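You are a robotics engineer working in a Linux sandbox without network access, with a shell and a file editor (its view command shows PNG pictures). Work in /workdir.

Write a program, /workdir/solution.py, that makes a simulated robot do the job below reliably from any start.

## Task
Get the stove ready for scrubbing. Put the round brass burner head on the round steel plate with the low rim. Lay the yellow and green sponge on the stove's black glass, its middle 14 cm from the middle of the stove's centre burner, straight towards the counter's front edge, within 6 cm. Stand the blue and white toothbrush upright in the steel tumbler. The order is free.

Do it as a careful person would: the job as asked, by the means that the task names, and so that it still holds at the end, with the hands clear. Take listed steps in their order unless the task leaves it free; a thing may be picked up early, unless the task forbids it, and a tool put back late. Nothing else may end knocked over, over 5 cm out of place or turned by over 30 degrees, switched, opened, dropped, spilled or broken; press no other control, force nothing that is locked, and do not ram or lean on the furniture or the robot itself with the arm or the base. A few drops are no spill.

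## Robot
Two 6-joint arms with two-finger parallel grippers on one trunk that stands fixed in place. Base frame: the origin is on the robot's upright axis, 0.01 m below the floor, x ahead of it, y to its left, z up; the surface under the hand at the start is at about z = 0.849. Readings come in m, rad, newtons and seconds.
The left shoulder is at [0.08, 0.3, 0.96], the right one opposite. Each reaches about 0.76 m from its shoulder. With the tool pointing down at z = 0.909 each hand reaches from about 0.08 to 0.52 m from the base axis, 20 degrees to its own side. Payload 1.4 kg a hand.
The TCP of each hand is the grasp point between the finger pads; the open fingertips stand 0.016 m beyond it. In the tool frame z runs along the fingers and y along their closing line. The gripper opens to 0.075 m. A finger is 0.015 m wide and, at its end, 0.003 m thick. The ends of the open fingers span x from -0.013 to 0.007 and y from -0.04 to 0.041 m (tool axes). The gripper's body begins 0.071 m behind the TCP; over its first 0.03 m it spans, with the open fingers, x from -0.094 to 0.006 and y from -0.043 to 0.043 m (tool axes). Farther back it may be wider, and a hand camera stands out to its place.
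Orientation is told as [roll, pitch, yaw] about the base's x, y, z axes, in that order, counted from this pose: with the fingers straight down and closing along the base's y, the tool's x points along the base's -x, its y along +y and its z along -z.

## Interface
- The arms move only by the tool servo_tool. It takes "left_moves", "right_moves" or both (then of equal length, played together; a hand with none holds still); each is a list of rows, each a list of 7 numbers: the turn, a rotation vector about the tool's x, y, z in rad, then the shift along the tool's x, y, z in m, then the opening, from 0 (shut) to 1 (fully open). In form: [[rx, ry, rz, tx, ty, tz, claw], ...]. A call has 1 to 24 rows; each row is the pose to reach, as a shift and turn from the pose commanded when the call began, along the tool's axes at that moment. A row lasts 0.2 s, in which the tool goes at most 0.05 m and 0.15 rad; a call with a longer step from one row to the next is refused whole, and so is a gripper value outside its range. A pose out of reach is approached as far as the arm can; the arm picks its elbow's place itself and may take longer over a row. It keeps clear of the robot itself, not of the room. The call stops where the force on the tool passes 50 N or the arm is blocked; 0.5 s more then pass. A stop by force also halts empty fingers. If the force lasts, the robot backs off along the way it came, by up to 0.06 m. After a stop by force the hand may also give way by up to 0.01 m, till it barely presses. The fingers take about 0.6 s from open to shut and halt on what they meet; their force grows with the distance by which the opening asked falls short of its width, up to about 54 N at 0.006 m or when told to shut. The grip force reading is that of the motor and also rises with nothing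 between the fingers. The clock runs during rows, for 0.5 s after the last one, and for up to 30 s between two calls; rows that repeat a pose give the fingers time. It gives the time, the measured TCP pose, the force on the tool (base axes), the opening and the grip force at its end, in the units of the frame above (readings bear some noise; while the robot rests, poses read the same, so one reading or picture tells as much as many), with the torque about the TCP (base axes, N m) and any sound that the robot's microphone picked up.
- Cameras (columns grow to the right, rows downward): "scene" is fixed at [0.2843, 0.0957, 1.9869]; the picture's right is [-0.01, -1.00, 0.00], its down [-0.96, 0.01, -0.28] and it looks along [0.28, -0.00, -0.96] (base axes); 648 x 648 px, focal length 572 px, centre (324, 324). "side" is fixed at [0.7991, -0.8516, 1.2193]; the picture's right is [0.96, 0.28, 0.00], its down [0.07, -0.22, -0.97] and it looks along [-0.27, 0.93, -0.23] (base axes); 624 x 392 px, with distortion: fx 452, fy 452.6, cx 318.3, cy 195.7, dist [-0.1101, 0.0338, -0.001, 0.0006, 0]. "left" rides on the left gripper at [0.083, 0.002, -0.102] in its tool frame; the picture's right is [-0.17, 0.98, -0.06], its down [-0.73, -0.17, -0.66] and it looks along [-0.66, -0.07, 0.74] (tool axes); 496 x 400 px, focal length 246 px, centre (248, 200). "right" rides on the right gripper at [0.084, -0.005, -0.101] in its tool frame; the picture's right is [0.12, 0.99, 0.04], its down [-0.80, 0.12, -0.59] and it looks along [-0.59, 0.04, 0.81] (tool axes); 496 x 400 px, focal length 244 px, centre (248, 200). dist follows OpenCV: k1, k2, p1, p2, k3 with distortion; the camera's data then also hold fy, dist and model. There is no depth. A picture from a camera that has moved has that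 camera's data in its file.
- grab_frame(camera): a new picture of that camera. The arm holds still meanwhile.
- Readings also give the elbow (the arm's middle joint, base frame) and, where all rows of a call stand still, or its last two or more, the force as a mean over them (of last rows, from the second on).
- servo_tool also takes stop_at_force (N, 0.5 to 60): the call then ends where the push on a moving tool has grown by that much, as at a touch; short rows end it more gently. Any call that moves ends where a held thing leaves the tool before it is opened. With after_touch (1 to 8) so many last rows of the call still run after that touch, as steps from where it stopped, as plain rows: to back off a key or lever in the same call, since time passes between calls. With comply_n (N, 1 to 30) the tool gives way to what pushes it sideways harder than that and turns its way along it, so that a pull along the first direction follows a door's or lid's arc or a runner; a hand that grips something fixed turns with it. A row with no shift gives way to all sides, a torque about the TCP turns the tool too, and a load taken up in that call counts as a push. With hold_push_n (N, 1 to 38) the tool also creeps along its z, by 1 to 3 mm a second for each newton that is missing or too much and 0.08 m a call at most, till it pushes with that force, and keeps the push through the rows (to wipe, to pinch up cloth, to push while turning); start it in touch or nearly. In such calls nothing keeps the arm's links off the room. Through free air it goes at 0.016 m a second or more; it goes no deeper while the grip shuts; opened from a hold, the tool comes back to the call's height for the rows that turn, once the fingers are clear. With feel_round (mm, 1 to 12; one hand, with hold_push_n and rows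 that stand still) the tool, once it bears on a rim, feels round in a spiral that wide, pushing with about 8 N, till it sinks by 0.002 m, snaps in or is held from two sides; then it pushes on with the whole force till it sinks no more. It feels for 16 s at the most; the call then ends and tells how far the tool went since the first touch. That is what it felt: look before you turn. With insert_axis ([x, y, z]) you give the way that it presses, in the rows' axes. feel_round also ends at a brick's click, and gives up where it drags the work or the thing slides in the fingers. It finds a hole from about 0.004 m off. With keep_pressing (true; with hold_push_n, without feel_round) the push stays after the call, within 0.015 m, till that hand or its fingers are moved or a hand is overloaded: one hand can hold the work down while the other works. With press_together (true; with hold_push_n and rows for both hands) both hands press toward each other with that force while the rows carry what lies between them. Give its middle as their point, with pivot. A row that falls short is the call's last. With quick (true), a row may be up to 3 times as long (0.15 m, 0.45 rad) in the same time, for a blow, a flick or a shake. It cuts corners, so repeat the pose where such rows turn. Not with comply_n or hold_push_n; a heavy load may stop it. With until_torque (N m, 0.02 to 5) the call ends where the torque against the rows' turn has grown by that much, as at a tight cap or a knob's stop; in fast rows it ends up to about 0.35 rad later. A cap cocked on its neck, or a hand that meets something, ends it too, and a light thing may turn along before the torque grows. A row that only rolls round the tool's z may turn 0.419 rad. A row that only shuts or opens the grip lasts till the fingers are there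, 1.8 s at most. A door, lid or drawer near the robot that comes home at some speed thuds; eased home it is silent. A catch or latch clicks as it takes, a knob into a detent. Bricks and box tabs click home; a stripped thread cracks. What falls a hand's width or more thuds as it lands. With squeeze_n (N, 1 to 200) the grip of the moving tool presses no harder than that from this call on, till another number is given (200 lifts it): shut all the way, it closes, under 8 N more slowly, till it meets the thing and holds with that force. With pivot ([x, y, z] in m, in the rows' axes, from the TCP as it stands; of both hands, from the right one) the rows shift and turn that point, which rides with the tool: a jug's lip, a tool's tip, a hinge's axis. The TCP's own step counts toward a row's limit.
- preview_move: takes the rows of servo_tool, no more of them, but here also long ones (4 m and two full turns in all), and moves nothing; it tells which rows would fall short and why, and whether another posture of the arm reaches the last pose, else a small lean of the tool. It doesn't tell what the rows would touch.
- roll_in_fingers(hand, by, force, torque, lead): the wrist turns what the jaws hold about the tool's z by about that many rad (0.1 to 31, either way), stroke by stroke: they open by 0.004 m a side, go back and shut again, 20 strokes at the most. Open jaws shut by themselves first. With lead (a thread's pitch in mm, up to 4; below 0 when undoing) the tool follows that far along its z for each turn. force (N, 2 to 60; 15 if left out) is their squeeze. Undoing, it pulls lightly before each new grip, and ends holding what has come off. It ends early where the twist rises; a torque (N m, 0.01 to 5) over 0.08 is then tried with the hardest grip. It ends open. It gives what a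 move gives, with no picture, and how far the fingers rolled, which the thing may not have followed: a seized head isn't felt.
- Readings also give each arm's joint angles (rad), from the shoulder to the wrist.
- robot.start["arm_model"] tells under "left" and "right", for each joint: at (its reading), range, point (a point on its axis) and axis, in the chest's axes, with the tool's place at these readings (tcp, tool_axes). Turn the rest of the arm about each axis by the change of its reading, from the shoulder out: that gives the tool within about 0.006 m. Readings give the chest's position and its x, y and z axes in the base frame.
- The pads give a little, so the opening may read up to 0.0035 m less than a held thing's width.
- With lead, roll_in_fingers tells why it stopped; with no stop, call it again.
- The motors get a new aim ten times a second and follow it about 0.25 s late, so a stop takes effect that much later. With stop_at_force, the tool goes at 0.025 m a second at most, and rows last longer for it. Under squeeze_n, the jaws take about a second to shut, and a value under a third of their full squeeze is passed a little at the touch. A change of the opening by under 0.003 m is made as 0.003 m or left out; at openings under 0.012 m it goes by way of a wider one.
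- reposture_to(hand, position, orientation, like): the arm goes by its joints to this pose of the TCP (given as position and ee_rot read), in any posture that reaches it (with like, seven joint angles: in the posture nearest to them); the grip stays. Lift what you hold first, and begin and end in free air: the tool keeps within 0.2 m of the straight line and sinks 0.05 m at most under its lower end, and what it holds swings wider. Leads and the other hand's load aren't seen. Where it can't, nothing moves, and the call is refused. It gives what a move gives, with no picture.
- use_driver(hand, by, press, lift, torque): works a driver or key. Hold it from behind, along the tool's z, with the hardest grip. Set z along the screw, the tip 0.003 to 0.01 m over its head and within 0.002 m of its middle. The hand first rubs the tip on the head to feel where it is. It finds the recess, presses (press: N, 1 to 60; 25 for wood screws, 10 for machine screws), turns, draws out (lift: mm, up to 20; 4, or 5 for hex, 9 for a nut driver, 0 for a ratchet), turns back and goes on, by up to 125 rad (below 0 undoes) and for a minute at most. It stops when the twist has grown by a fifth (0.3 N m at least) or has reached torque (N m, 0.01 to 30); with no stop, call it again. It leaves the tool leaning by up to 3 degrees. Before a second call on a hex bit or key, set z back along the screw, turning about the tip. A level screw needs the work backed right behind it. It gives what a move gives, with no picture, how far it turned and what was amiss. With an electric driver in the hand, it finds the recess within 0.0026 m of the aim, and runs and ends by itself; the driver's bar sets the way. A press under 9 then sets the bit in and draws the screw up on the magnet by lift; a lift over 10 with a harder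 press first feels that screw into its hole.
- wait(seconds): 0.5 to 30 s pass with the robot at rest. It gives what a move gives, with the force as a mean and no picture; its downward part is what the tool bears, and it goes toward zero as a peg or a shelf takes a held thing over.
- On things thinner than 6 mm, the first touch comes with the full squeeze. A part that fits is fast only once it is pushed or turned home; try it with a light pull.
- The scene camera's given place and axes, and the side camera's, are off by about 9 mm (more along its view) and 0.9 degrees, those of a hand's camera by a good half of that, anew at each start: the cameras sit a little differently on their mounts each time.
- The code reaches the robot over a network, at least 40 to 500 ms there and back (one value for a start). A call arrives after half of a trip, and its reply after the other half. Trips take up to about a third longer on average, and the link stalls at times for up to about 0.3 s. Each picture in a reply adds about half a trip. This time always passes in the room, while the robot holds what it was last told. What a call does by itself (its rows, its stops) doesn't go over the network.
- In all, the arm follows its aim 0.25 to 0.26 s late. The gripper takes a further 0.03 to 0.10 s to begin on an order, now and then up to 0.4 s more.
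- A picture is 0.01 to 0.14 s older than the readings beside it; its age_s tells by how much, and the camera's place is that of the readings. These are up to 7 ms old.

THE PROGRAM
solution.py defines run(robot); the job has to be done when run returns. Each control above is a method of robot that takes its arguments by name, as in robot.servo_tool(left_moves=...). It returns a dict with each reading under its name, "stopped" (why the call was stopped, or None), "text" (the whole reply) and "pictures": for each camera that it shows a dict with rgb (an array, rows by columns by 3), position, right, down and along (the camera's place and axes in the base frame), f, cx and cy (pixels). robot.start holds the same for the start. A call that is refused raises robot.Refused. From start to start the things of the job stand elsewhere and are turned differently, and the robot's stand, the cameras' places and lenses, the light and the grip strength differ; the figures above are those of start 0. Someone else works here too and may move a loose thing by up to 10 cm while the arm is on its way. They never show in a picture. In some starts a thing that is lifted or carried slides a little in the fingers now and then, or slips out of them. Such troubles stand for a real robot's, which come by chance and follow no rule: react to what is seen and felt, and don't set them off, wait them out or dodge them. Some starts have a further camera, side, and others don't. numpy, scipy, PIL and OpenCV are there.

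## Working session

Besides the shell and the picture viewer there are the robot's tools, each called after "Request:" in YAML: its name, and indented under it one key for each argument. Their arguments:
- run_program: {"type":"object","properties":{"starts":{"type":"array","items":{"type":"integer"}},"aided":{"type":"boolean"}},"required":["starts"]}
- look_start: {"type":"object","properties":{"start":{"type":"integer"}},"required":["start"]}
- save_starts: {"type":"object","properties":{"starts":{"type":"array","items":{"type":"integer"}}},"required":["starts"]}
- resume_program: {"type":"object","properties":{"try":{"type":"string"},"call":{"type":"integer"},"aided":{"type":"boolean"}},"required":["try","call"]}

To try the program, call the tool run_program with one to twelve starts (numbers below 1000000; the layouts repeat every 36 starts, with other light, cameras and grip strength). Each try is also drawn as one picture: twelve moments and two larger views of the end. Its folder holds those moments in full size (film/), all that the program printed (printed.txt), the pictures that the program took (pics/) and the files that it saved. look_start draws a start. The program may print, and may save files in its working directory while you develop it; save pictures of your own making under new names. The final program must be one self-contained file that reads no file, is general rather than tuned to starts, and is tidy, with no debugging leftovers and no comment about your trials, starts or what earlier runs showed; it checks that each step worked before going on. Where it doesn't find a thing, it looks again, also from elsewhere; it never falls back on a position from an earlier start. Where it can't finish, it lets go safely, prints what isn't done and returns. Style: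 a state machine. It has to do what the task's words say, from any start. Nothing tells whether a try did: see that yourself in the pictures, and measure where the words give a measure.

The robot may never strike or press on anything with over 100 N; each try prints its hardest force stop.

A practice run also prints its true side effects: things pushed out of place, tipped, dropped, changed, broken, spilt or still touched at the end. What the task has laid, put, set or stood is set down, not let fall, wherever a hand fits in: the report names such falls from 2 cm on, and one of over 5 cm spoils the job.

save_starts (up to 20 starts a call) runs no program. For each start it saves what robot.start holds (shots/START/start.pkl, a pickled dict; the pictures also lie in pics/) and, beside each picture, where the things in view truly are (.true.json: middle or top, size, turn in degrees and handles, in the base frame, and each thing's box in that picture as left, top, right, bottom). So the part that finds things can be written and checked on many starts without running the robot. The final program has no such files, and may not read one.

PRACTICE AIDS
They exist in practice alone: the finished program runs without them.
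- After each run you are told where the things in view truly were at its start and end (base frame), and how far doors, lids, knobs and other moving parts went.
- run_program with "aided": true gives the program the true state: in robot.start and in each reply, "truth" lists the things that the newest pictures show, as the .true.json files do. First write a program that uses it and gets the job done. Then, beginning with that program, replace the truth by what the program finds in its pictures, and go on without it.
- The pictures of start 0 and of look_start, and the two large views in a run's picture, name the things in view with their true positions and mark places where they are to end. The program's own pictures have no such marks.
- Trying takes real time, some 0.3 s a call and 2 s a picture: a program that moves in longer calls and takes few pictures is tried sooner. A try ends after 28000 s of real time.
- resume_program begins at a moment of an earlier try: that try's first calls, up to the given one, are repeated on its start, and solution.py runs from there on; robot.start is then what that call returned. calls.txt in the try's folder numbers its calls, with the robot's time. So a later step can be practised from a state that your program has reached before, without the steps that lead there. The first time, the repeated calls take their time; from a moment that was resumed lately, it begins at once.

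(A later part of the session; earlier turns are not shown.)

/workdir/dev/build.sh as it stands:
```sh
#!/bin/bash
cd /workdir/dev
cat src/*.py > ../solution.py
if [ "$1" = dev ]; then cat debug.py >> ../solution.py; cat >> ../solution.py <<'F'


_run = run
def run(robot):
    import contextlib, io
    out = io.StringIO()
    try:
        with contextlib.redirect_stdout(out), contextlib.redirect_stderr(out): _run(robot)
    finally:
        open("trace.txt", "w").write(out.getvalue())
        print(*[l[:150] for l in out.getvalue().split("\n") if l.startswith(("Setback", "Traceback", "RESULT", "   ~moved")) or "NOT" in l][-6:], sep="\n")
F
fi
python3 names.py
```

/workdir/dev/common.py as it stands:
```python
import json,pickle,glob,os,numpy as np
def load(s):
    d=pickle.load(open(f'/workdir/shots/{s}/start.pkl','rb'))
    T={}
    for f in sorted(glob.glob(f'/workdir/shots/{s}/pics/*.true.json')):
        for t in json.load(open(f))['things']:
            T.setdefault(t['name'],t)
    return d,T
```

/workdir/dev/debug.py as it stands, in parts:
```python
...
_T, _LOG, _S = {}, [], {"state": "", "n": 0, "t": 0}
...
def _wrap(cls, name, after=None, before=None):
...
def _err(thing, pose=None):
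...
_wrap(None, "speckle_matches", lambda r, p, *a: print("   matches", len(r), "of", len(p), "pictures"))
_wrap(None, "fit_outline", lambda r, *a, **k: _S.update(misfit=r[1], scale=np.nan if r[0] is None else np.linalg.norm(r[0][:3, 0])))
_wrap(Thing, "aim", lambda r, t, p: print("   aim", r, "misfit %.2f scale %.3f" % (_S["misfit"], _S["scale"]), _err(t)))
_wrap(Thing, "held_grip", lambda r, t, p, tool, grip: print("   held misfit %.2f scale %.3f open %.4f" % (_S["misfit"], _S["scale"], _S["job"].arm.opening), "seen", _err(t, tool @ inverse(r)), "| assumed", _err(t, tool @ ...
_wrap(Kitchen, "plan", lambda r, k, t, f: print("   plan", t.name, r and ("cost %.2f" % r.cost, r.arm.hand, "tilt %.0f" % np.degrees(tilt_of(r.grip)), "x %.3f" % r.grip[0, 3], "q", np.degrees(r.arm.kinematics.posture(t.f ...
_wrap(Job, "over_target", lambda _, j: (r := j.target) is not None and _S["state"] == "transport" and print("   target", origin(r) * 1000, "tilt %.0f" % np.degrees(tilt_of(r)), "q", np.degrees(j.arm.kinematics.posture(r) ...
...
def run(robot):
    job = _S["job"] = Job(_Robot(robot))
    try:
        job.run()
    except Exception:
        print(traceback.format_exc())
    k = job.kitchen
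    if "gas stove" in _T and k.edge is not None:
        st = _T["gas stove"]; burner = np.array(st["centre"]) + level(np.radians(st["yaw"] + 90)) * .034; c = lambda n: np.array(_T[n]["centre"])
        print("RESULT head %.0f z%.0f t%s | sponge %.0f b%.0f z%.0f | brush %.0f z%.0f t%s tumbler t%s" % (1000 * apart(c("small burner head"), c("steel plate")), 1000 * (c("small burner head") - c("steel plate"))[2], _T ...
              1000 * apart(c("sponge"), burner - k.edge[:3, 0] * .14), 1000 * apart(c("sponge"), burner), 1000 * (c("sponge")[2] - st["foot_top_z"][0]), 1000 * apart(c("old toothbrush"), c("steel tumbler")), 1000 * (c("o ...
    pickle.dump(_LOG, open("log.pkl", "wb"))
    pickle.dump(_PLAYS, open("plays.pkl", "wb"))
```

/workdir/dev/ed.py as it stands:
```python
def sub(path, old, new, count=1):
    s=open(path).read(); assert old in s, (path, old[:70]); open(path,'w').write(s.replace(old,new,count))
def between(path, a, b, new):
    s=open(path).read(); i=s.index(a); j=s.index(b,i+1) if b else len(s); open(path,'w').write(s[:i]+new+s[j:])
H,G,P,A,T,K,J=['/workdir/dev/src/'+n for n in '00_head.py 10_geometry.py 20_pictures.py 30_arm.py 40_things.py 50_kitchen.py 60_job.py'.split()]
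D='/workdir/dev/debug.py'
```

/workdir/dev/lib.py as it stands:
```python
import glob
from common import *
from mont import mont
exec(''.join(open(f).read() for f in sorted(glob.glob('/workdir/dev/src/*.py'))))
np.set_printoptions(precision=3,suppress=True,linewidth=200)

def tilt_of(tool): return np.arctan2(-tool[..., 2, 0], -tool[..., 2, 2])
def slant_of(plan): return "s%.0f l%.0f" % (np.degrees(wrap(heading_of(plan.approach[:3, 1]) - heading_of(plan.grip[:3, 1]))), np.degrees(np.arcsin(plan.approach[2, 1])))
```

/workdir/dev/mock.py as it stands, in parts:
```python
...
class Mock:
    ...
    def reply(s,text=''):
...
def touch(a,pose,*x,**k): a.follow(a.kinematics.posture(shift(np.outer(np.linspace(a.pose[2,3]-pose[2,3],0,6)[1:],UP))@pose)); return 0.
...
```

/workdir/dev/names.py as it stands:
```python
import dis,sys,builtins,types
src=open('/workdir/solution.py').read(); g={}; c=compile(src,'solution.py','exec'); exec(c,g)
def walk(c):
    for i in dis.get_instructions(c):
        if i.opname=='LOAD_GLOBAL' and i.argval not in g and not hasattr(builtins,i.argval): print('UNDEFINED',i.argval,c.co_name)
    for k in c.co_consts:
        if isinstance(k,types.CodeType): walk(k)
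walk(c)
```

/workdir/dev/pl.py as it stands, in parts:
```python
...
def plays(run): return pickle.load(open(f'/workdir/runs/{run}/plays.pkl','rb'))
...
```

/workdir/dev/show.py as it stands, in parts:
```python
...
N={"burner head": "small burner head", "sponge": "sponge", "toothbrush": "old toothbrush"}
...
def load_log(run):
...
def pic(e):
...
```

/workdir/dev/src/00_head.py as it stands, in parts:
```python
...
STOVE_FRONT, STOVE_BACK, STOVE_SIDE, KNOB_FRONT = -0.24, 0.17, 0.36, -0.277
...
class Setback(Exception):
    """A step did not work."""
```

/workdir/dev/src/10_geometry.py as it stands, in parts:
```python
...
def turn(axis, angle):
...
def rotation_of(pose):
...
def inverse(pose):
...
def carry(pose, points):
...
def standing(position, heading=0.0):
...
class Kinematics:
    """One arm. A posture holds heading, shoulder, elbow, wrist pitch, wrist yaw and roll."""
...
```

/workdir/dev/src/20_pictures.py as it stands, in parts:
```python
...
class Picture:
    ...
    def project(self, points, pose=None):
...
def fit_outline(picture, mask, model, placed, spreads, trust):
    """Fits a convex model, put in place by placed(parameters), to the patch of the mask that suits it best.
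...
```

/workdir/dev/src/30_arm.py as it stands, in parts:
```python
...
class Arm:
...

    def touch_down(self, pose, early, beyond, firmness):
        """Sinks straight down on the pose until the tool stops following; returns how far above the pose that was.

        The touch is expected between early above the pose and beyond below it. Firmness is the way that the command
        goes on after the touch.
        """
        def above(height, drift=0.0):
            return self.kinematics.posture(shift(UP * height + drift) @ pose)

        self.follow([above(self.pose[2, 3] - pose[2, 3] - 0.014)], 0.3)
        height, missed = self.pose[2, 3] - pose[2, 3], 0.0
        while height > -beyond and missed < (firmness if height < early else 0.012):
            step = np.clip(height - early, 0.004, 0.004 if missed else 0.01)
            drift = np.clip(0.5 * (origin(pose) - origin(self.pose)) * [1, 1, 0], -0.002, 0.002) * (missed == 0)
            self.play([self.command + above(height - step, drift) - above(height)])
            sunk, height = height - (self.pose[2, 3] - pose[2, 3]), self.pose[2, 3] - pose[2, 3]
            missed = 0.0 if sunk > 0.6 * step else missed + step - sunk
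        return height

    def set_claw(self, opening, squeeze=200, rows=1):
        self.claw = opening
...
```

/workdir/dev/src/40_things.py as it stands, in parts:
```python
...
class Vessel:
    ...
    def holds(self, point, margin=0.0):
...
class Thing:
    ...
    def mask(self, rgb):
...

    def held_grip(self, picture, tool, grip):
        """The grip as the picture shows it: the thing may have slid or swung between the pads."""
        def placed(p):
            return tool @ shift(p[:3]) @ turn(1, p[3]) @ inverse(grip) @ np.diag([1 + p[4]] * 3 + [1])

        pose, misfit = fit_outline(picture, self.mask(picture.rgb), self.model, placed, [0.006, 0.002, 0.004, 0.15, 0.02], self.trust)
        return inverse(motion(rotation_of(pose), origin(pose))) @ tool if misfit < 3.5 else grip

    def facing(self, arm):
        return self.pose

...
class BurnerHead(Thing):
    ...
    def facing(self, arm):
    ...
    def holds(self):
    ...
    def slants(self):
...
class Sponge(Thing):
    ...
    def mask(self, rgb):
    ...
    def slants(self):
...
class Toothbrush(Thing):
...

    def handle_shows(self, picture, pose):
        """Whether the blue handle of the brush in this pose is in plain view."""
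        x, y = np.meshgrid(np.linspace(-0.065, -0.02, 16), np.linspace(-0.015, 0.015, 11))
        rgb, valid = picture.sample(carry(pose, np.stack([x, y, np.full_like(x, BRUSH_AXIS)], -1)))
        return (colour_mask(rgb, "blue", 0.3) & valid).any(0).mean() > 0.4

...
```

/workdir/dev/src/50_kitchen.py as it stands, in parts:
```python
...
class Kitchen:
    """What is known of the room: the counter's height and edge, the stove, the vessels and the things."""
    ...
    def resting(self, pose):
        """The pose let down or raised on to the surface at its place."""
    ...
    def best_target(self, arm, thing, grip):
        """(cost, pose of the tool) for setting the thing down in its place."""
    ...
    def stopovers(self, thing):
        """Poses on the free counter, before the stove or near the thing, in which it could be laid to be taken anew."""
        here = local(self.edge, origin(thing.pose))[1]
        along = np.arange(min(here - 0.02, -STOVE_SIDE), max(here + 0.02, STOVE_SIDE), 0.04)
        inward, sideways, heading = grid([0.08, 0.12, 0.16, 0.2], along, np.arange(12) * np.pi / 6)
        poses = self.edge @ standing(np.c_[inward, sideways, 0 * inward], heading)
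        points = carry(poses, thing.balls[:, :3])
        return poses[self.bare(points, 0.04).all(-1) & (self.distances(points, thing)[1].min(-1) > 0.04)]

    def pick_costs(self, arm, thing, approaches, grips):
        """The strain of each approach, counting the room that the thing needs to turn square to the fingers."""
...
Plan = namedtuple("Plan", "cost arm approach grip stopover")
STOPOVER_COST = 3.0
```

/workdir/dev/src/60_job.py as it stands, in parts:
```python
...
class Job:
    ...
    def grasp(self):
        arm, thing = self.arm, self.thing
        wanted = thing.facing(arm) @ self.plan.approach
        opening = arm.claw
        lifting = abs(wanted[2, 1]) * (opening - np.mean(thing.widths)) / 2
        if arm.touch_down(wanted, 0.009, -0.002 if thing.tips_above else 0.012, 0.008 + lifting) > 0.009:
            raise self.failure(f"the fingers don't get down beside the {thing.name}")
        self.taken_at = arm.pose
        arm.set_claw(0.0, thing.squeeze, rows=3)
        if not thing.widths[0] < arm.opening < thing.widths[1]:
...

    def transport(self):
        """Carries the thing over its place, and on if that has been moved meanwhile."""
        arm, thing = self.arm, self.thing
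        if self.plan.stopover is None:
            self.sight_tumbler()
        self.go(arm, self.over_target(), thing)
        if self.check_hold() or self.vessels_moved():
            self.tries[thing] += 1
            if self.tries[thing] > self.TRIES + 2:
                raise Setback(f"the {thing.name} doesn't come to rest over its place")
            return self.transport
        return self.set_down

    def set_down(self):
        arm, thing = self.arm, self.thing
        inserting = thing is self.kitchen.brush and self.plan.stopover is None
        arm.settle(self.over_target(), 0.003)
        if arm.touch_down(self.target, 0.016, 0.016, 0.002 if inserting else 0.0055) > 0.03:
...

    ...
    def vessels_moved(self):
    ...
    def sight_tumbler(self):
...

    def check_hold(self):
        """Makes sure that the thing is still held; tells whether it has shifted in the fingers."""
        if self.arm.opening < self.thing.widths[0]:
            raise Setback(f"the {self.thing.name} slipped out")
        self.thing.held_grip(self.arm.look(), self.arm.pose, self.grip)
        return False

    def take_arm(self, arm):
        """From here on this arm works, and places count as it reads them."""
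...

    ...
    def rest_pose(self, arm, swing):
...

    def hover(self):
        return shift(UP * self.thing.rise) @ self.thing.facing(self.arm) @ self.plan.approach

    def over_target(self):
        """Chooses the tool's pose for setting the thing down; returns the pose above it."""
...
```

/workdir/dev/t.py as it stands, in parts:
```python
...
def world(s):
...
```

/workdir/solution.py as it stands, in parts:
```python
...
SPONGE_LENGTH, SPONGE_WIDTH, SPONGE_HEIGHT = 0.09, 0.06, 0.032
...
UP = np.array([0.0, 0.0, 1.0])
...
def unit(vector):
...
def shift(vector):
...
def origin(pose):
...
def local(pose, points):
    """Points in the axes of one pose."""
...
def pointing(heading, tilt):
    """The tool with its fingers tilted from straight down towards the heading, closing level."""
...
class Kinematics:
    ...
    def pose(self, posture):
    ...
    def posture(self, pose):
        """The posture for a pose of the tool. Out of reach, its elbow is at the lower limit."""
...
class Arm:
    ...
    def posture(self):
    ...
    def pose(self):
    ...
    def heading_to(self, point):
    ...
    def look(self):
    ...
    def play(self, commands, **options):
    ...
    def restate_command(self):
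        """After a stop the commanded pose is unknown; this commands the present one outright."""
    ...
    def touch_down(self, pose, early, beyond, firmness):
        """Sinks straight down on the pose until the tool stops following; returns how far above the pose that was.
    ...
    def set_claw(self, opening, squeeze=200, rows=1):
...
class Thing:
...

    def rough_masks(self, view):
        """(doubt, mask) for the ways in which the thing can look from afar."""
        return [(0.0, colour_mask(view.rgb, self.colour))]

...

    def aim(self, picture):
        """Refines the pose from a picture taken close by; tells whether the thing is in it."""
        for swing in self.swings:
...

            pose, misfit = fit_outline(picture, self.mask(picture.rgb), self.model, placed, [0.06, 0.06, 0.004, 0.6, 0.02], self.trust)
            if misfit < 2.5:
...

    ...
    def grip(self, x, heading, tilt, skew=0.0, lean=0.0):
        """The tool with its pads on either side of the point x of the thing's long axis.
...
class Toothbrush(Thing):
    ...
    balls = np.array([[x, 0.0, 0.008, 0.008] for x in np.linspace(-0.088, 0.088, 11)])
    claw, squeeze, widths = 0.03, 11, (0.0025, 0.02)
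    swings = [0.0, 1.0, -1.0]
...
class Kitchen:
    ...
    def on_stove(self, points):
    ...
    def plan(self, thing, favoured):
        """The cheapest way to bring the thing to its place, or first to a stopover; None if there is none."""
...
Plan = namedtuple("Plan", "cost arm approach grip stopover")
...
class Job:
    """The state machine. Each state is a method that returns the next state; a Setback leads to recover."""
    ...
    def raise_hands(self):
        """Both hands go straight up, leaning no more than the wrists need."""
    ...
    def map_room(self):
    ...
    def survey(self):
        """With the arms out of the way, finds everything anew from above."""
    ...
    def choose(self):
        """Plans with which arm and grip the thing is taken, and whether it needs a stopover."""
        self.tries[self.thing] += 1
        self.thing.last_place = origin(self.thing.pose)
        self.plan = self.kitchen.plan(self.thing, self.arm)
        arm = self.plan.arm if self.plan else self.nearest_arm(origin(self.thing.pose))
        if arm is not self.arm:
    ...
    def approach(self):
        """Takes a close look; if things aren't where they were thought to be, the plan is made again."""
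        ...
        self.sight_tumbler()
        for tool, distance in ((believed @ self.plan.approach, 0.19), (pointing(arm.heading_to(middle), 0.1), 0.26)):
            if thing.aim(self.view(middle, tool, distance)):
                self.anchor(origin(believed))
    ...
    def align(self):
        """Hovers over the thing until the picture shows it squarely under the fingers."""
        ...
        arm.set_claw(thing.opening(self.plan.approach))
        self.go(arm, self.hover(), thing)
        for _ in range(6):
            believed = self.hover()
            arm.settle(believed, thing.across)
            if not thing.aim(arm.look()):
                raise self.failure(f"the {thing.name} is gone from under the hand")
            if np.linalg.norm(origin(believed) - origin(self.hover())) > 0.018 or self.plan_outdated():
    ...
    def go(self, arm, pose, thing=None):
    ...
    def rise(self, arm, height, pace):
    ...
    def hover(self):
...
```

```bash
cd /workdir/dev; python3 - <<'E'
from ed import *
sub(T,'''self.model, placed, [0.06, 0.06, 0.004, 0.6, 0.02], self.trust)''','''self.model, placed, self.spreads(picture), self.trust)''')
sub(T,'''    def aim(self, picture):
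        """Refines''','''    def spreads(self, picture):
        """By how much this picture may change x, y, z, the heading and the size."""
        return [0.06, 0.06, 0.004, 0.6, 0.02]

    def aim(self, picture):
        """Refines''')
sub(T,'''    def rough_masks(self, view):
        head =''','''    def spreads(self, picture):
        """A view that skims the sponge's top tells little but how far to the side it lies."""
        skimming = unit(local(self.pose, origin(picture.pose)) - UP * SPONGE_HEIGHT)[2] < 0.5
        self.trust = (0.1, 0.1) if skimming else (1.0, 0.3)
        return [0.002, 0.002, 0.002, 0.008, 0.03] if skimming else super().spreads(picture)

    def rough_masks(self, view):
        head =''')
sub(J,'''        for tool, distance in ((believed @ self.plan.approach, 0.19), (pointing(arm.heading_to(middle), 0.1), 0.26)):
''','''        views = [(believed @ self.plan.approach, 0.19), (pointing(arm.heading_to(middle), 0.1), 0.24)]
        for tool, distance in views if self.plan.approach[2, 2] < -0.85 or self.kitchen.on_stove(middle) else views[::-1]:
''')
sub(J,'''        self.go(arm, self.hover(), thing)
        for _ in range(6):
            believed = self.hover()
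''','''        for _ in range(6):
            believed = self.hover()
            if np.abs(arm.kinematics.posture(believed) - arm.posture).max() > 0.08:
                self.go(arm, believed, thing)
''')
sub(J,'''        self.tries[self.thing] += 1
        self.thing.last''','''        self.tries[self.thing] += 1
        if self.tries[self.thing] > self.TRIES:
            return self.decide
        self.thing.last''')
sub(T,"0.03, 11, (0.0025","0.03, 7, (0.0025")
E
cat > exp_grip.py <<'E'


def run(robot):
    import contextlib, io
    job = Job(robot); k = job.kitchen; b = job.thing = k.brush
    job.raise_hands(); job.map_room(); job.survey()
    job.choose(); job.survey(); job.choose()
    arm = job.arm; heading = 0.0 if job.plan.grip[1, 1] > 0 else np.pi
    job.approach()
    rng = np.random.default_rng(int(robot.start["left_position"][0] * 1e5)); out = {}
    for trial in range(45):
        x, tilt = [0.015, 0.027, 0.039][trial % 3], [-8, 0, 10][trial // 3 % 3]
        g = b.grip(np.array(x), np.array(heading), np.radians(tilt))
        job.plan = Plan(1e9, arm, g, g, None)
        try:
            for _ in range(3):
                if job.align() == job.grasp: break
            wanted = b.pose @ g
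            h0 = arm.touch_down(wanted, 0.009, 0.012, 0.008); z0 = arm.pose[2, 3]; h = rng.uniform(0.0003, 0.003); at = arm.pose
            for i in range(25):
                arm.play([arm.command + arm.kinematics.posture(shift(UP * (0.012 if i == 0 else 0.001)) @ at) - arm.kinematics.posture(at)])
                if arm.pose[2, 3] - z0 > h: break
            arm.set_claw(0.0, 7, rows=3)
            h, o, f = arm.pose[2, 3] - z0, arm.opening, arm.reply[arm.hand + "_grip_force"]
            with contextlib.suppress(Setback):
                job.rise(arm, 0.025, 0.3)
                c = arm.command
                arm.play([c + [0, 0, 0, -0.06, 0, 0.08], c] * 3 + [c] * 3)
            arm.restate_command()
            held = arm.opening > 0.003
            out.setdefault((x, tilt), []).append("%.1f%s%s" % (h * 1000, "+" if held else "-" if o > .003 else "0", "F" * int(f > 20)))
            if held: arm.touch_down(at, 0.009, 0.004, 0.002)
            arm.set_claw(0.03, rows=2)
            job.rise(arm, 0.03 if held else 0.005, 0.5)
            b.aim(arm.look())
        except Setback as s:
            print("stop", trial, s); break
    for key in sorted(out): print(key, *sorted(out[key]))
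E
cat src/*.py exp_grip.py > ../solution.py; python3 names.py
```

```text
(no output)
```

Request:
run_program:
  starts: [14,9]
  aided: true

```text
start 14: the program ran to its end; ended at 1486 s after 1153 calls; force stops 0; side effects: toothbrush on the floor; picture: runs/017_start14/film.png
truly, at the start (base frame, m): small burner head middle [0.671, 0.361, 0.95], turned -88.0 degrees; steel plate middle [0.381, 0.202, 0.851], turned -74.0 degrees; sponge middle [0.493, 0.418, 0.855]; gas stove middle [0.84, 0.36, 0.895], turned -86.0 degrees; old toothbrush middle [0.305, -0.143, 0.847], turned 90.0 degrees; steel tumbler middle [0.447, 0.002, 0.884], turned -93.0 degrees; top stove unit pan drawer middle [0.519, 0.248, 0.719], slid to 0.0 (shut 0.0, open 0.475); small burner knob middle [0.622, 0.343, 0.898], turned to 0.0 degrees (shut 0.0, open 170.0); medium burner knob middle [0.626, 0.277, 0.898], turned to 0.0 degrees (shut 0.0, open 170.0); large burner knob middle [0.618, 0.409, 0.898], turned to 0.0 degrees (shut 0.0, open 170.0); pan support middle [0.589, -0.497, 0.864], turned -65.0 degrees; pan support middle [0.747, -0.376, 0.864], turned -76.0 degrees; lighter button middle [0.561, -0.641, 0.849], slid to -0.0 (shut 0.0, open 0.016); medium burner drip tray middle [0.754, 0.128, 0.956], turned -82.0 degrees; pan support middle [0.786, -0.15, 0.864], turned -83.0 degrees; gas lighter middle [0.56, -0.736, 0.849], turned -91.0 degrees
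truly, at the end (base frame, m): small burner head middle [0.671, 0.361, 0.95], turned -88.0 degrees; steel plate middle [0.381, 0.202, 0.851], turned -74.0 degrees; sponge middle [0.493, 0.418, 0.855]; gas stove middle [0.84, 0.36, 0.895], turned -86.0 degrees; old toothbrush middle [0.27, -0.471, 0.005], turned -125.0 degrees; steel tumbler middle [0.447, 0.002, 0.884], turned -93.0 degrees; top stove unit pan drawer middle [0.519, 0.248, 0.719], slid to 0.0 (shut 0.0, open 0.475)
truly, parts that move: top stove unit pan drawer slides from 0 (shut) to 475 (open) mm: 0 at the start, 0 to 0 on the way, 0 at the end; small burner knob turns from 0 (shut) to 170 (open) degrees: 0 at the start, 0 to 0 on the way, 0 at the end; medium burner knob turns from 0 (shut) to 170 (open) degrees: 0 at the start, 0 to 0 on the way, 0 at the end; large burner knob turns from 0 (shut) to 170 (open) degrees: 0 at the start, 0 to 0 on the way, 0 at the end; lighter button slides from 0 (shut) to 16 (open) mm: -0 at the start, -0 to -0 on the way, -0 at the end
stop 37 the toothbrush is gone from under the hand
(0.015, -8) 1.9+ 2.0+ 3.3+F 3.7+F 5.70
(0.015, 0) 0.6+F 2.1+F 2.1+F 3.5+
(0.015, 10) 0.9+ 1.4+ 1.5+F 2.8+
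(0.027, -8) 0.9+F 3.2+ 3.4+ 7.50
(0.027, 0) 0.9+ 2.2+ 2.2+F 3.1+F
(0.027, 10) 0.6+F 2.0+F 4.3+ 4.6+
(0.039, -8) -0.2+ 1.0+F 3.8- 7.40
(0.039, 0) 0.5+F 2.4+ 2.5+F 5.0+
(0.039, 10) 2.2+ 2.7+ 3.0+F 3.3+

start 9: the program ran to its end; ended at 665 s after 595 calls; force stops 0; side effects: none; picture: runs/017_start9/film.png
truly, at the start (base frame, m): small burner head middle [0.72, 0.399, 0.956], turned -96.0 degrees; steel plate middle [0.438, 0.172, 0.857], turned 78.0 degrees; sponge middle [0.4, 0.419, 0.86]; gas stove middle [0.875, 0.383, 0.901], turned -96.0 degrees; old toothbrush middle [0.467, -0.129, 0.852], turned -113.0 degrees; steel tumbler middle [0.557, -0.138, 0.89], turned 140.0 degrees; medium burner knob middle [0.65, 0.338, 0.904], turned to 0.0 degrees (shut 0.0, open 170.0); top stove unit pan drawer middle [0.594, 0.276, 0.724], slid to 0.0 (shut 0.0, open 0.475); pan support middle [0.602, -0.476, 0.87], turned -116.0 degrees; small burner knob middle [0.657, 0.403, 0.904], turned to 0.0 degrees (shut 0.0, open 170.0); large burner knob middle [0.664, 0.469, 0.904], turned to 0.0 degrees (shut 0.0, open 170.0); lighter button middle [0.552, -0.612, 0.855], slid to -0.0 (shut 0.0, open 0.016); gas lighter middle [0.542, -0.707, 0.855], turned -96.0 degrees; pan support middle [0.79, -0.387, 0.87], turned -140.0 degrees; medium burner drip tray middle [0.769, 0.149, 0.942], turned -96.0 degrees; middle stove unit pan drawer middle [0.588, 0.277, 0.489], slid to 0.0 (shut 0.0, open 0.475)
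truly, at the end (base frame, m): small burner head middle [0.72, 0.399, 0.956], turned -96.0 degrees; steel plate middle [0.438, 0.172, 0.857], turned 78.0 degrees; sponge middle [0.4, 0.419, 0.86]; gas stove middle [0.875, 0.383, 0.901], turned -96.0 degrees; old toothbrush middle [0.484, -0.106, 0.852], turned -102.0 degrees; steel tumbler middle [0.557, -0.138, 0.89], turned 140.0 degrees; pan support middle [0.823, -0.145, 0.87], turned -88.0 degrees; pan support middle [0.602, -0.476, 0.87], turned -116.0 degrees; pan support middle [0.79, -0.387, 0.87], turned -140.0 degrees; medium burner drip tray middle [0.769, 0.149, 0.942], turned -96.0 degrees
truly, parts that move: medium burner knob turns from 0 (shut) to 170 (open) degrees: 0 at the start, 0 to 0 on the way, 0 at the end; top stove unit pan drawer slides from 0 (shut) to 475 (open) mm: 0 at the start, 0 to 0 on the way, 0 at the end; small burner knob turns from 0 (shut) to 170 (open) degrees: 0 at the start, 0 to 0 on the way, 0 at the end; large burner knob turns from 0 (shut) to 170 (open) degrees: 0 at the start, 0 to 0 on the way, 0 at the end; lighter button slides from 0 (shut) to 16 (open) mm: -0 at the start, -0 to -0 on the way, -0 at the end; middle stove unit pan drawer slides from 0 (shut) to 475 (open) mm: 0 at the start, 0 to 0 on the way, 0 at the end
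stop 15 the right arm has no clear way
(0.015, -8) 3.5+ 7.40
(0.015, 0) 3.4+ 3.5+
(0.015, 10) 4.0+
(0.027, -8) 1.2+ 3.0+
(0.027, 0) 2.2+F 3.1+
(0.027, 10) 0.4+
(0.039, -8) 2.0+ 5.80
(0.039, 0) 0.5+F 4.9+
(0.039, 10) 3.0+F
```

```bash
cd /workdir/dev; python3 - <<'E'
from ed import *
sub(A,"early, beyond, firmness):","early, beyond, firmness, push=0.0):")
sub(A,'''Firmness is the way that the command
        goes on after the touch.''','''Firmness is the way that the command
        goes on to make sure of it; push is the part of that way that is not taken back.''')
sub(A,'''missed + step - sunk
''','''missed + step - sunk
        if missed:
            self.play([self.command + above(height + missed - push) - above(height)])
''')
open(A,'a').write('''
    def shut(self, squeeze):
        """Shuts the fingers. On a thin thing they may overshoot the squeeze; then they take it anew."""
        self.set_claw(0.0, squeeze, rows=3)
        for gap in (0.007, 0.008, 0.009, 0.01):
            if self.opening > 0.002 and self.reply[self.hand + "_grip_force"] > 2 * squeeze + 6:
                self.set_claw(self.opening + gap)
                self.set_claw(0.0, squeeze, rows=3)
''')
sub(J,"0.012, 0.008 + lifting)","0.012, 0.008, lifting)")
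sub(J,"arm.set_claw(0.0, thing.squeeze, rows=3)","arm.shut(thing.squeeze)")
E
cat m2.sh; cat b.py | head -30; cat > state.py <<'E'
"""state(run, n): a Job as it was at a logged picture"""
from show import *
class R:
    Refused=KeyError
def state(run,n):
    e=next(e for e in load_log(run) if e['n']>=n); r=R(); r.start=pickle.load(open('/workdir/shots/0/start.pkl','rb'))
    j=Job(r); k=j.kitchen; k.counter,k.stove,k.edge,k.plate.place,k.tumbler.place=[e[x] for x in ('counter','stove','edge','plate','tumbler')]
    for t in k.things:
        x=e['truth'][N[t.name]]; t.pose=k.resting(standing(x['centre'],np.radians(x.get('yaw') or 0)))
        if t.name==e['thing']:
            j.thing=t
            if e['believed'] is not None: t.pose=e['believed']
    for a in j.arms: a.reading=a.kinematics.posture(j.rest_pose(a,1.2))
    return j
E
python3 - <<'E'
from state import *
j=state('016_start22',165); k=j.kitchen; t=k.brush
p=k.plan(t,j.arms[1]); print(p.cost,p.stopover is not None, len(k.stopovers(t)))
(holds, hc), (sl, sc) = t.holds(), t.slants()
grips, app = t.grip(*holds), t.grip(*(e[:, None] for e in holds), *sl)
a=j.arms[1]; pk=(k.pick_costs(a,t,app,grips)+sc).min(1)
np.set_printoptions(precision=1); print(pk.reshape(8,8)); print(np.array([k.best_target(a,t,g)[0] for g in grips]).reshape(8,8)[[0,1,4,5]])
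E
```

```text
export OMP_NUM_THREADS=1; cd /workdir/dev; (python3 mock.py $1 $2 2 $3 > o0.txt 2>&1 &  python3 mock.py $(($1+1)) $2 2 $3 > o1.txt 2>&1; wait); if grep -q Traceback o0.txt o1.txt; then tail -n 8 o0.txt o1.txt; else sort -n o0.txt o1.txt; fi
from t import *
for s in map(int,sys.argv[1:]):
    j,k=world(s); t=k.brush; t0=time.time(); p=k.plan(t,None)
    print(s,p and (round(p.cost,1),p.arm.hand,'tilt %.0f x %.3f'%(np.degrees(tilt_of(p.grip)),p.grip[0,3]),slant_of(p),np.degrees(p.arm.kinematics.posture(t.pose@p.approach)).round(),p.stopover is not None),'%.1fs'%(time.time()-t0))
7.0370887723399465 False 176
[[ inf  inf 12.1  3.1  2.7  1.7  0.4  0.7]
 [23.3 23.4 24.2 44.1  inf  inf  inf  inf]
 [ inf 18.5  1.8  1.4  0.6  0.   0.   0. ]
 [35.8 35.8 36.2 40.3  inf  inf  inf  inf]
 [ inf  inf  inf  7.4  4.8  3.5  2.2  1.4]
 [11.  11.2 12.1 27.   inf  inf  inf  inf]
 [ inf  4.3  0.4  0.   0.   0.   0.   0. ]
 [ 7.8  7.8  7.8  8.7 10.4 12.  13.1  inf]]
[[0.8 0.9 0.9 3.8 inf inf inf inf]
 [inf inf inf inf inf inf inf inf]
 [0.  0.  0.  0.6 4.8 inf inf inf]
 [inf inf inf 4.5 inf inf inf inf]]
```

```bash
cd /workdir/dev; python3 - <<'E'
from state import *
import lib
j=state('016_start22',165); k=j.kitchen; t=k.brush
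P=lib.Plan; lib.Plan=lambda *a:(print('%.1f'%a[0],a[1].hand,a[4] is not None and origin(a[4])),P(*a))[1]
p=k.plan(t,j.arms[1])
s=k.stopovers(t); np.set_printoptions(precision=2); print(np.unique(local(k.edge,origin(s))[:,:2].round(2),axis=0).T); print(local(k.edge,np.array([origin(t.pose),k.tumbler.place,k.plate.place,origin(k.sponge.pose),j.arms[1].kinematics.base])))
E
```

```text
inf left False
7.0 right False
inf left [0.451 0.236 0.851]
inf right [0.451 0.236 0.851]
[[ 0.08  0.08  0.08  0.08  0.08  0.08  0.08  0.12  0.12  0.12  0.12  0.12  0.12  0.12  0.12  0.12  0.12  0.16  0.16  0.16  0.16  0.16  0.16  0.16  0.16  0.16  0.2   0.2   0.2   0.2   0.2   0.2
   0.2   0.2   0.2 ]
 [ 0.12  0.16  0.2   0.24  0.28  0.32  0.36 -0.52  0.04  0.08  0.12  0.16  0.2   0.24  0.28  0.32  0.36 -0.52  0.08  0.12  0.16  0.2   0.24  0.28  0.32  0.36 -0.52  0.08  0.12  0.16  0.2   0.24
   0.28  0.32  0.36]]
[[ 0.1  -0.5   0.  ]
 [ 0.15 -0.42  0.  ]
 [ 0.12 -0.18 -0.  ]
 [ 0.39  0.01  0.1 ]
 [-0.35 -0.37  0.13]]
```

```bash
cd /workdir/dev; python3 - <<'E'
from t import *
import json,collections
D=collections.defaultdict(list)
for s in range(36):
    j,k=world(s)
    seen={}
    for f in glob.glob(f'/workdir/shots/{s}/pics/*.true.json'):
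        t=json.load(open(f)); t=t if isinstance(t,list) else t['things']
        for x in t: seen[(x['name'],tuple(x['centre']))]=x
    for x in seen.values():
        p=local(k.edge,np.array(x['centre']))
        if 0<p[2]<0.07 and p[0]<0.45 and abs(p[1])<1.0: D[x['name']].append([*p[:2],*x['size'][:2]])
np.set_printoptions(precision=2)
for n,v in D.items(): v=np.array(v); print(n,len(v),v.min(0),v.max(0)[:2])
E
```

```text
Traceback (most recent call last):
  File "<stdin>", line 12, in <module>
KeyError: 'size'
```

```bash
cd /workdir/dev; python3 - <<'E'
from t import *
import json,collections
D=collections.defaultdict(list)
for s in range(36):
    j,k=world(s)
    seen={}
    for f in glob.glob(f'/workdir/shots/{s}/pics/*.true.json'):
        t=json.load(open(f)); t=t if isinstance(t,list) else t['things']
        for x in t: seen[(x['name'],tuple(x['centre']))]=x
    for x in seen.values():
        p=local(k.edge,np.array(x['centre']))
        if 0<p[2]<0.07 and p[0]<0.45 and abs(p[1])<1.1 and 'size' in x: D[x['name']].append([*p[:2],*x['size'][:2]])
np.set_printoptions(precision=2)
for n,v in D.items(): v=np.array(v); print(n,len(v),v.min(0),v.max(0)[:2])
E
```

```text
steel plate 36 [ 0.09 -0.28  0.25  0.25] [ 0.17 -0.13]
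old toothbrush 36 [ 0.02 -0.63  0.19  0.01] [ 0.17 -0.39]
steel tumbler 36 [ 0.08 -0.59  0.07  0.07] [ 0.26 -0.36]
pan support 15 [ 0.29 -0.94  0.15  0.15] [ 0.35 -0.78]
basin of soapy water 3 [0.34 0.6  0.21 0.2 ] [0.38 0.68]
```

```bash
cd /workdir/dev; python3 - <<'E'
from ed import *
sub(K,"min(here - 0.02, -STOVE_SIDE), max(here + 0.02, STOVE_SIDE)","min(here - 0.02, -STOVE_SIDE - 0.22), max(here + 0.02, STOVE_SIDE)")
sub(K,"STOPOVER_COST = 3.0","STOPOVER_COST = 2.5")
E
cat > slides.py <<'E'
"""slides.py RUNS: largest step of the held thing in the tool's axes between two calls"""
from pl import *
N={"burner head": "small burner head", "sponge": "sponge", "toothbrush": "old toothbrush"}
np.set_printoptions(formatter={'float':lambda v:'%.0f'%v})
for run in sys.argv[1:]:
    run=run.split('/')[-1]; P=plays(run); prev=None; out=[]
    for p in P:
        if p['held'] and p['opening']>.003:
            tool=Kinematics(p['true_base']).pose(p['reading']+p['offsets']); t=p['truth'][N[p['thing']]]; rel=local(tool,np.array(t['centre']))
            if prev is not None and np.linalg.norm(rel-prev)>(0.009 if p['rows']>6 else 0.004): out.append('%s %d %s %s'%(p['thing'][:2],p['n'],p['state'][:3],(rel-prev)*1000))
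            prev=rel
        else: prev=None
    if out: print(run,*out,sep=' | ')
E
python3 slides.py ../runs/01[0126]_*
```

```text
Traceback (most recent call last):
  File "/workdir/dev/slides.py", line 9, in <module>
    tool=Kinematics(p['true_base']).pose(p['reading']+p['offsets']); t=p['truth'][N[p['thing']]]; rel=local(tool,np.array(t['centre']))
                    ~^^^^^^^^^^^^^
KeyError: 'true_base'
```

```bash
cd /workdir/dev; python3 slides.py ../runs/01[126]_*
```

```text
011_start2 | to 251 tra [5 6 -7]
011_start3 | to 116 tra [7 -6 -2]
012_start1 | bu 51 tra [-9 3 2]
012_start10 | to 164 tra [11 -2 8] | to 198 tra [3 7 -15]
012_start2 | to 214 tra [7 -1 -6]
016_start14 | bu 57 tra [-1 8 -13] | sp 93 tra [1 -7 16]
```

```bash
cd /workdir/dev; python3 - <<'E'
from show import *
t=Toothbrush(Kitchen([])); out=[]
for run in sorted(glob.glob('../runs/01[0126]_*')):
    run=run.split('/')[-1]; a=None
    for e in load_log(run):
        if e['cam']!='scene' and e['thing']=='toothbrush' and e['grip'] is not None and e['state'] in('grasp','transport'):
            p=pic(e); m=t.mask(p.rgb)&(p.hidden==0)
            near=np.zeros_like(p.hidden); cv2.fillConvexPoly(near,cv2.convexHull(p.project(carry(e['tool']@inverse(e['grip']),t.model)).astype(np.int32)),1)
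            m&=cv2.dilate(near,np.ones((41,41)))>0
            if e['state']=='grasp': a=m
            elif a is not None: out.append('%s %d %.2f'%(run[2]+run[9:],a.sum(),(a&m).sum()/max((a|m).sum(),1)))
print(*out,sep=' | ')
E
```

```text
01 3864 0.75 | 04 4956 0.91 | 11 4291 0.93 | 12 3656 0.93 | 12 3205 0.92 | 13 3669 0.94 | 15 2740 0.47 | 16 4690 0.95 | 17 4441 0.96 | 21 4326 0.91 | 210 0 0.00 | 210 6116 0.97 | 211 5056 0.90 | 212 4347 0.91 | 22 9042 0.98 | 22 3452 0.93 | 22 3452 0.93 | 29 4324 0.97 | 61 3791 0.93 | 613 304 0.87 | 614 4966 0.96 | 617 4721 0.95 | 618 1221 0.97 | 618 3118 0.96 | 622 5137 0.95 | 622 5137 0.91 | 622 5137 0.89 | 624 3643 0.96 | 626 728 0.99 | 626 5721 0.97 | 69 5304 0.94
```

```bash
cd /workdir/dev; python3 - <<'E'
from ed import *
between(T,"    def held_grip(","    def facing(","")
sub(T,'''    def handle_shows(''','''    def shifted(self, picture, tool, grip):
        """Whether the picture shows that the brush has swung or slid a good way between the pads."""
        def placed(p):
            return tool @ shift(p[:3]) @ turn(1, p[3]) @ inverse(grip)

        pose, misfit = fit_outline(picture, self.mask(picture.rgb), self.model, placed, [0.006, 0.002, 0.004, 0.15], self.trust)
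        change = inverse(tool) @ pose @ grip if misfit < 2.5 else np.eye(4)
        return abs(rotation_of(change)[1]) > 0.24 or abs(change[0, 3]) > 0.012

    def handle_shows(''')
between(J,"    def check_hold(","    def take_arm(",'''    def check_hold(self):
        if self.arm.opening < self.thing.widths[0]:
            raise Setback(f"the {self.thing.name} slipped out")

''')
between(J,"    def transport(","    def set_down(",'''    def transport(self):
        """Carries the thing over its place, and on if that has been moved meanwhile."""
        arm, thing = self.arm, self.thing
        if self.inserting():
            self.sight_tumbler()
        self.go(arm, self.over_target(), thing)
        self.check_hold()
        if self.inserting() and self.setbacks[thing] < 4 and thing.shifted(arm.look(), arm.pose, self.grip):
            self.plan = self.plan._replace(stopover=self.taken_at)
            raise Setback("the toothbrush has shifted in the fingers")
        if self.vessels_moved():
            self.tries[thing] += 1
            if self.tries[thing] <= self.TRIES + 2:
                return self.transport
        return self.set_down

''')
sub(J,"        inserting = thing is self.kitchen.brush and self.plan.stopover is None\n","        inserting = self.inserting()\n")
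sub(J,'''    def hover(self):''','''    def inserting(self):
        return self.thing is self.kitchen.brush and self.plan.stopover is None

    def hover(self):''')
between(D,'_wrap(Thing, "held_grip"','_wrap(Kitchen, "plan"','''_wrap(Toothbrush, "shifted", lambda r, t, p, tool, grip: print("   shifted", r, "misfit %.2f" % _S["misfit"], "assumed", _err(t, tool @ inverse(grip)), "| swing %.0f" % np.degrees(rotation_of(inverse(tool) @ _S["fit"] @ grip)[1]), "slide", origin(inverse(tool) @ _S["fit"] @ grip) * 1000))
_wrap(Arm, "shut", lambda r, a, s: print("   shut", _S["n"] - _S["n0"], "%.4f" % a.opening, a.reply[a.hand + "_grip_force"]), lambda *a: _S.update(n0=_S["n"]))
''')
sub(D,"_S.update(misfit=r[1],","_S.update(fit=r[0], misfit=r[1],")
sub(D,'''_T["old toothbrush"].get("tilt"), _T["steel tumbler"].get("tilt")))''','''_T["old toothbrush"].get("tilt"), _T["steel tumbler"].get("tilt")), "| tries", *job.tries.values())''')
E
sed -i 's/l\[:150\]/l[:110]/' build.sh; ./build.sh dev; grep -n "held_grip\|grip_force" mock.py
```

```text
46:for c in (BurnerHead,Sponge,Toothbrush): c.find=find; c.aim=aim; c.held_grip=lambda t,p,tool,grip:grip; c.handle_shows=lambda *a:False
```

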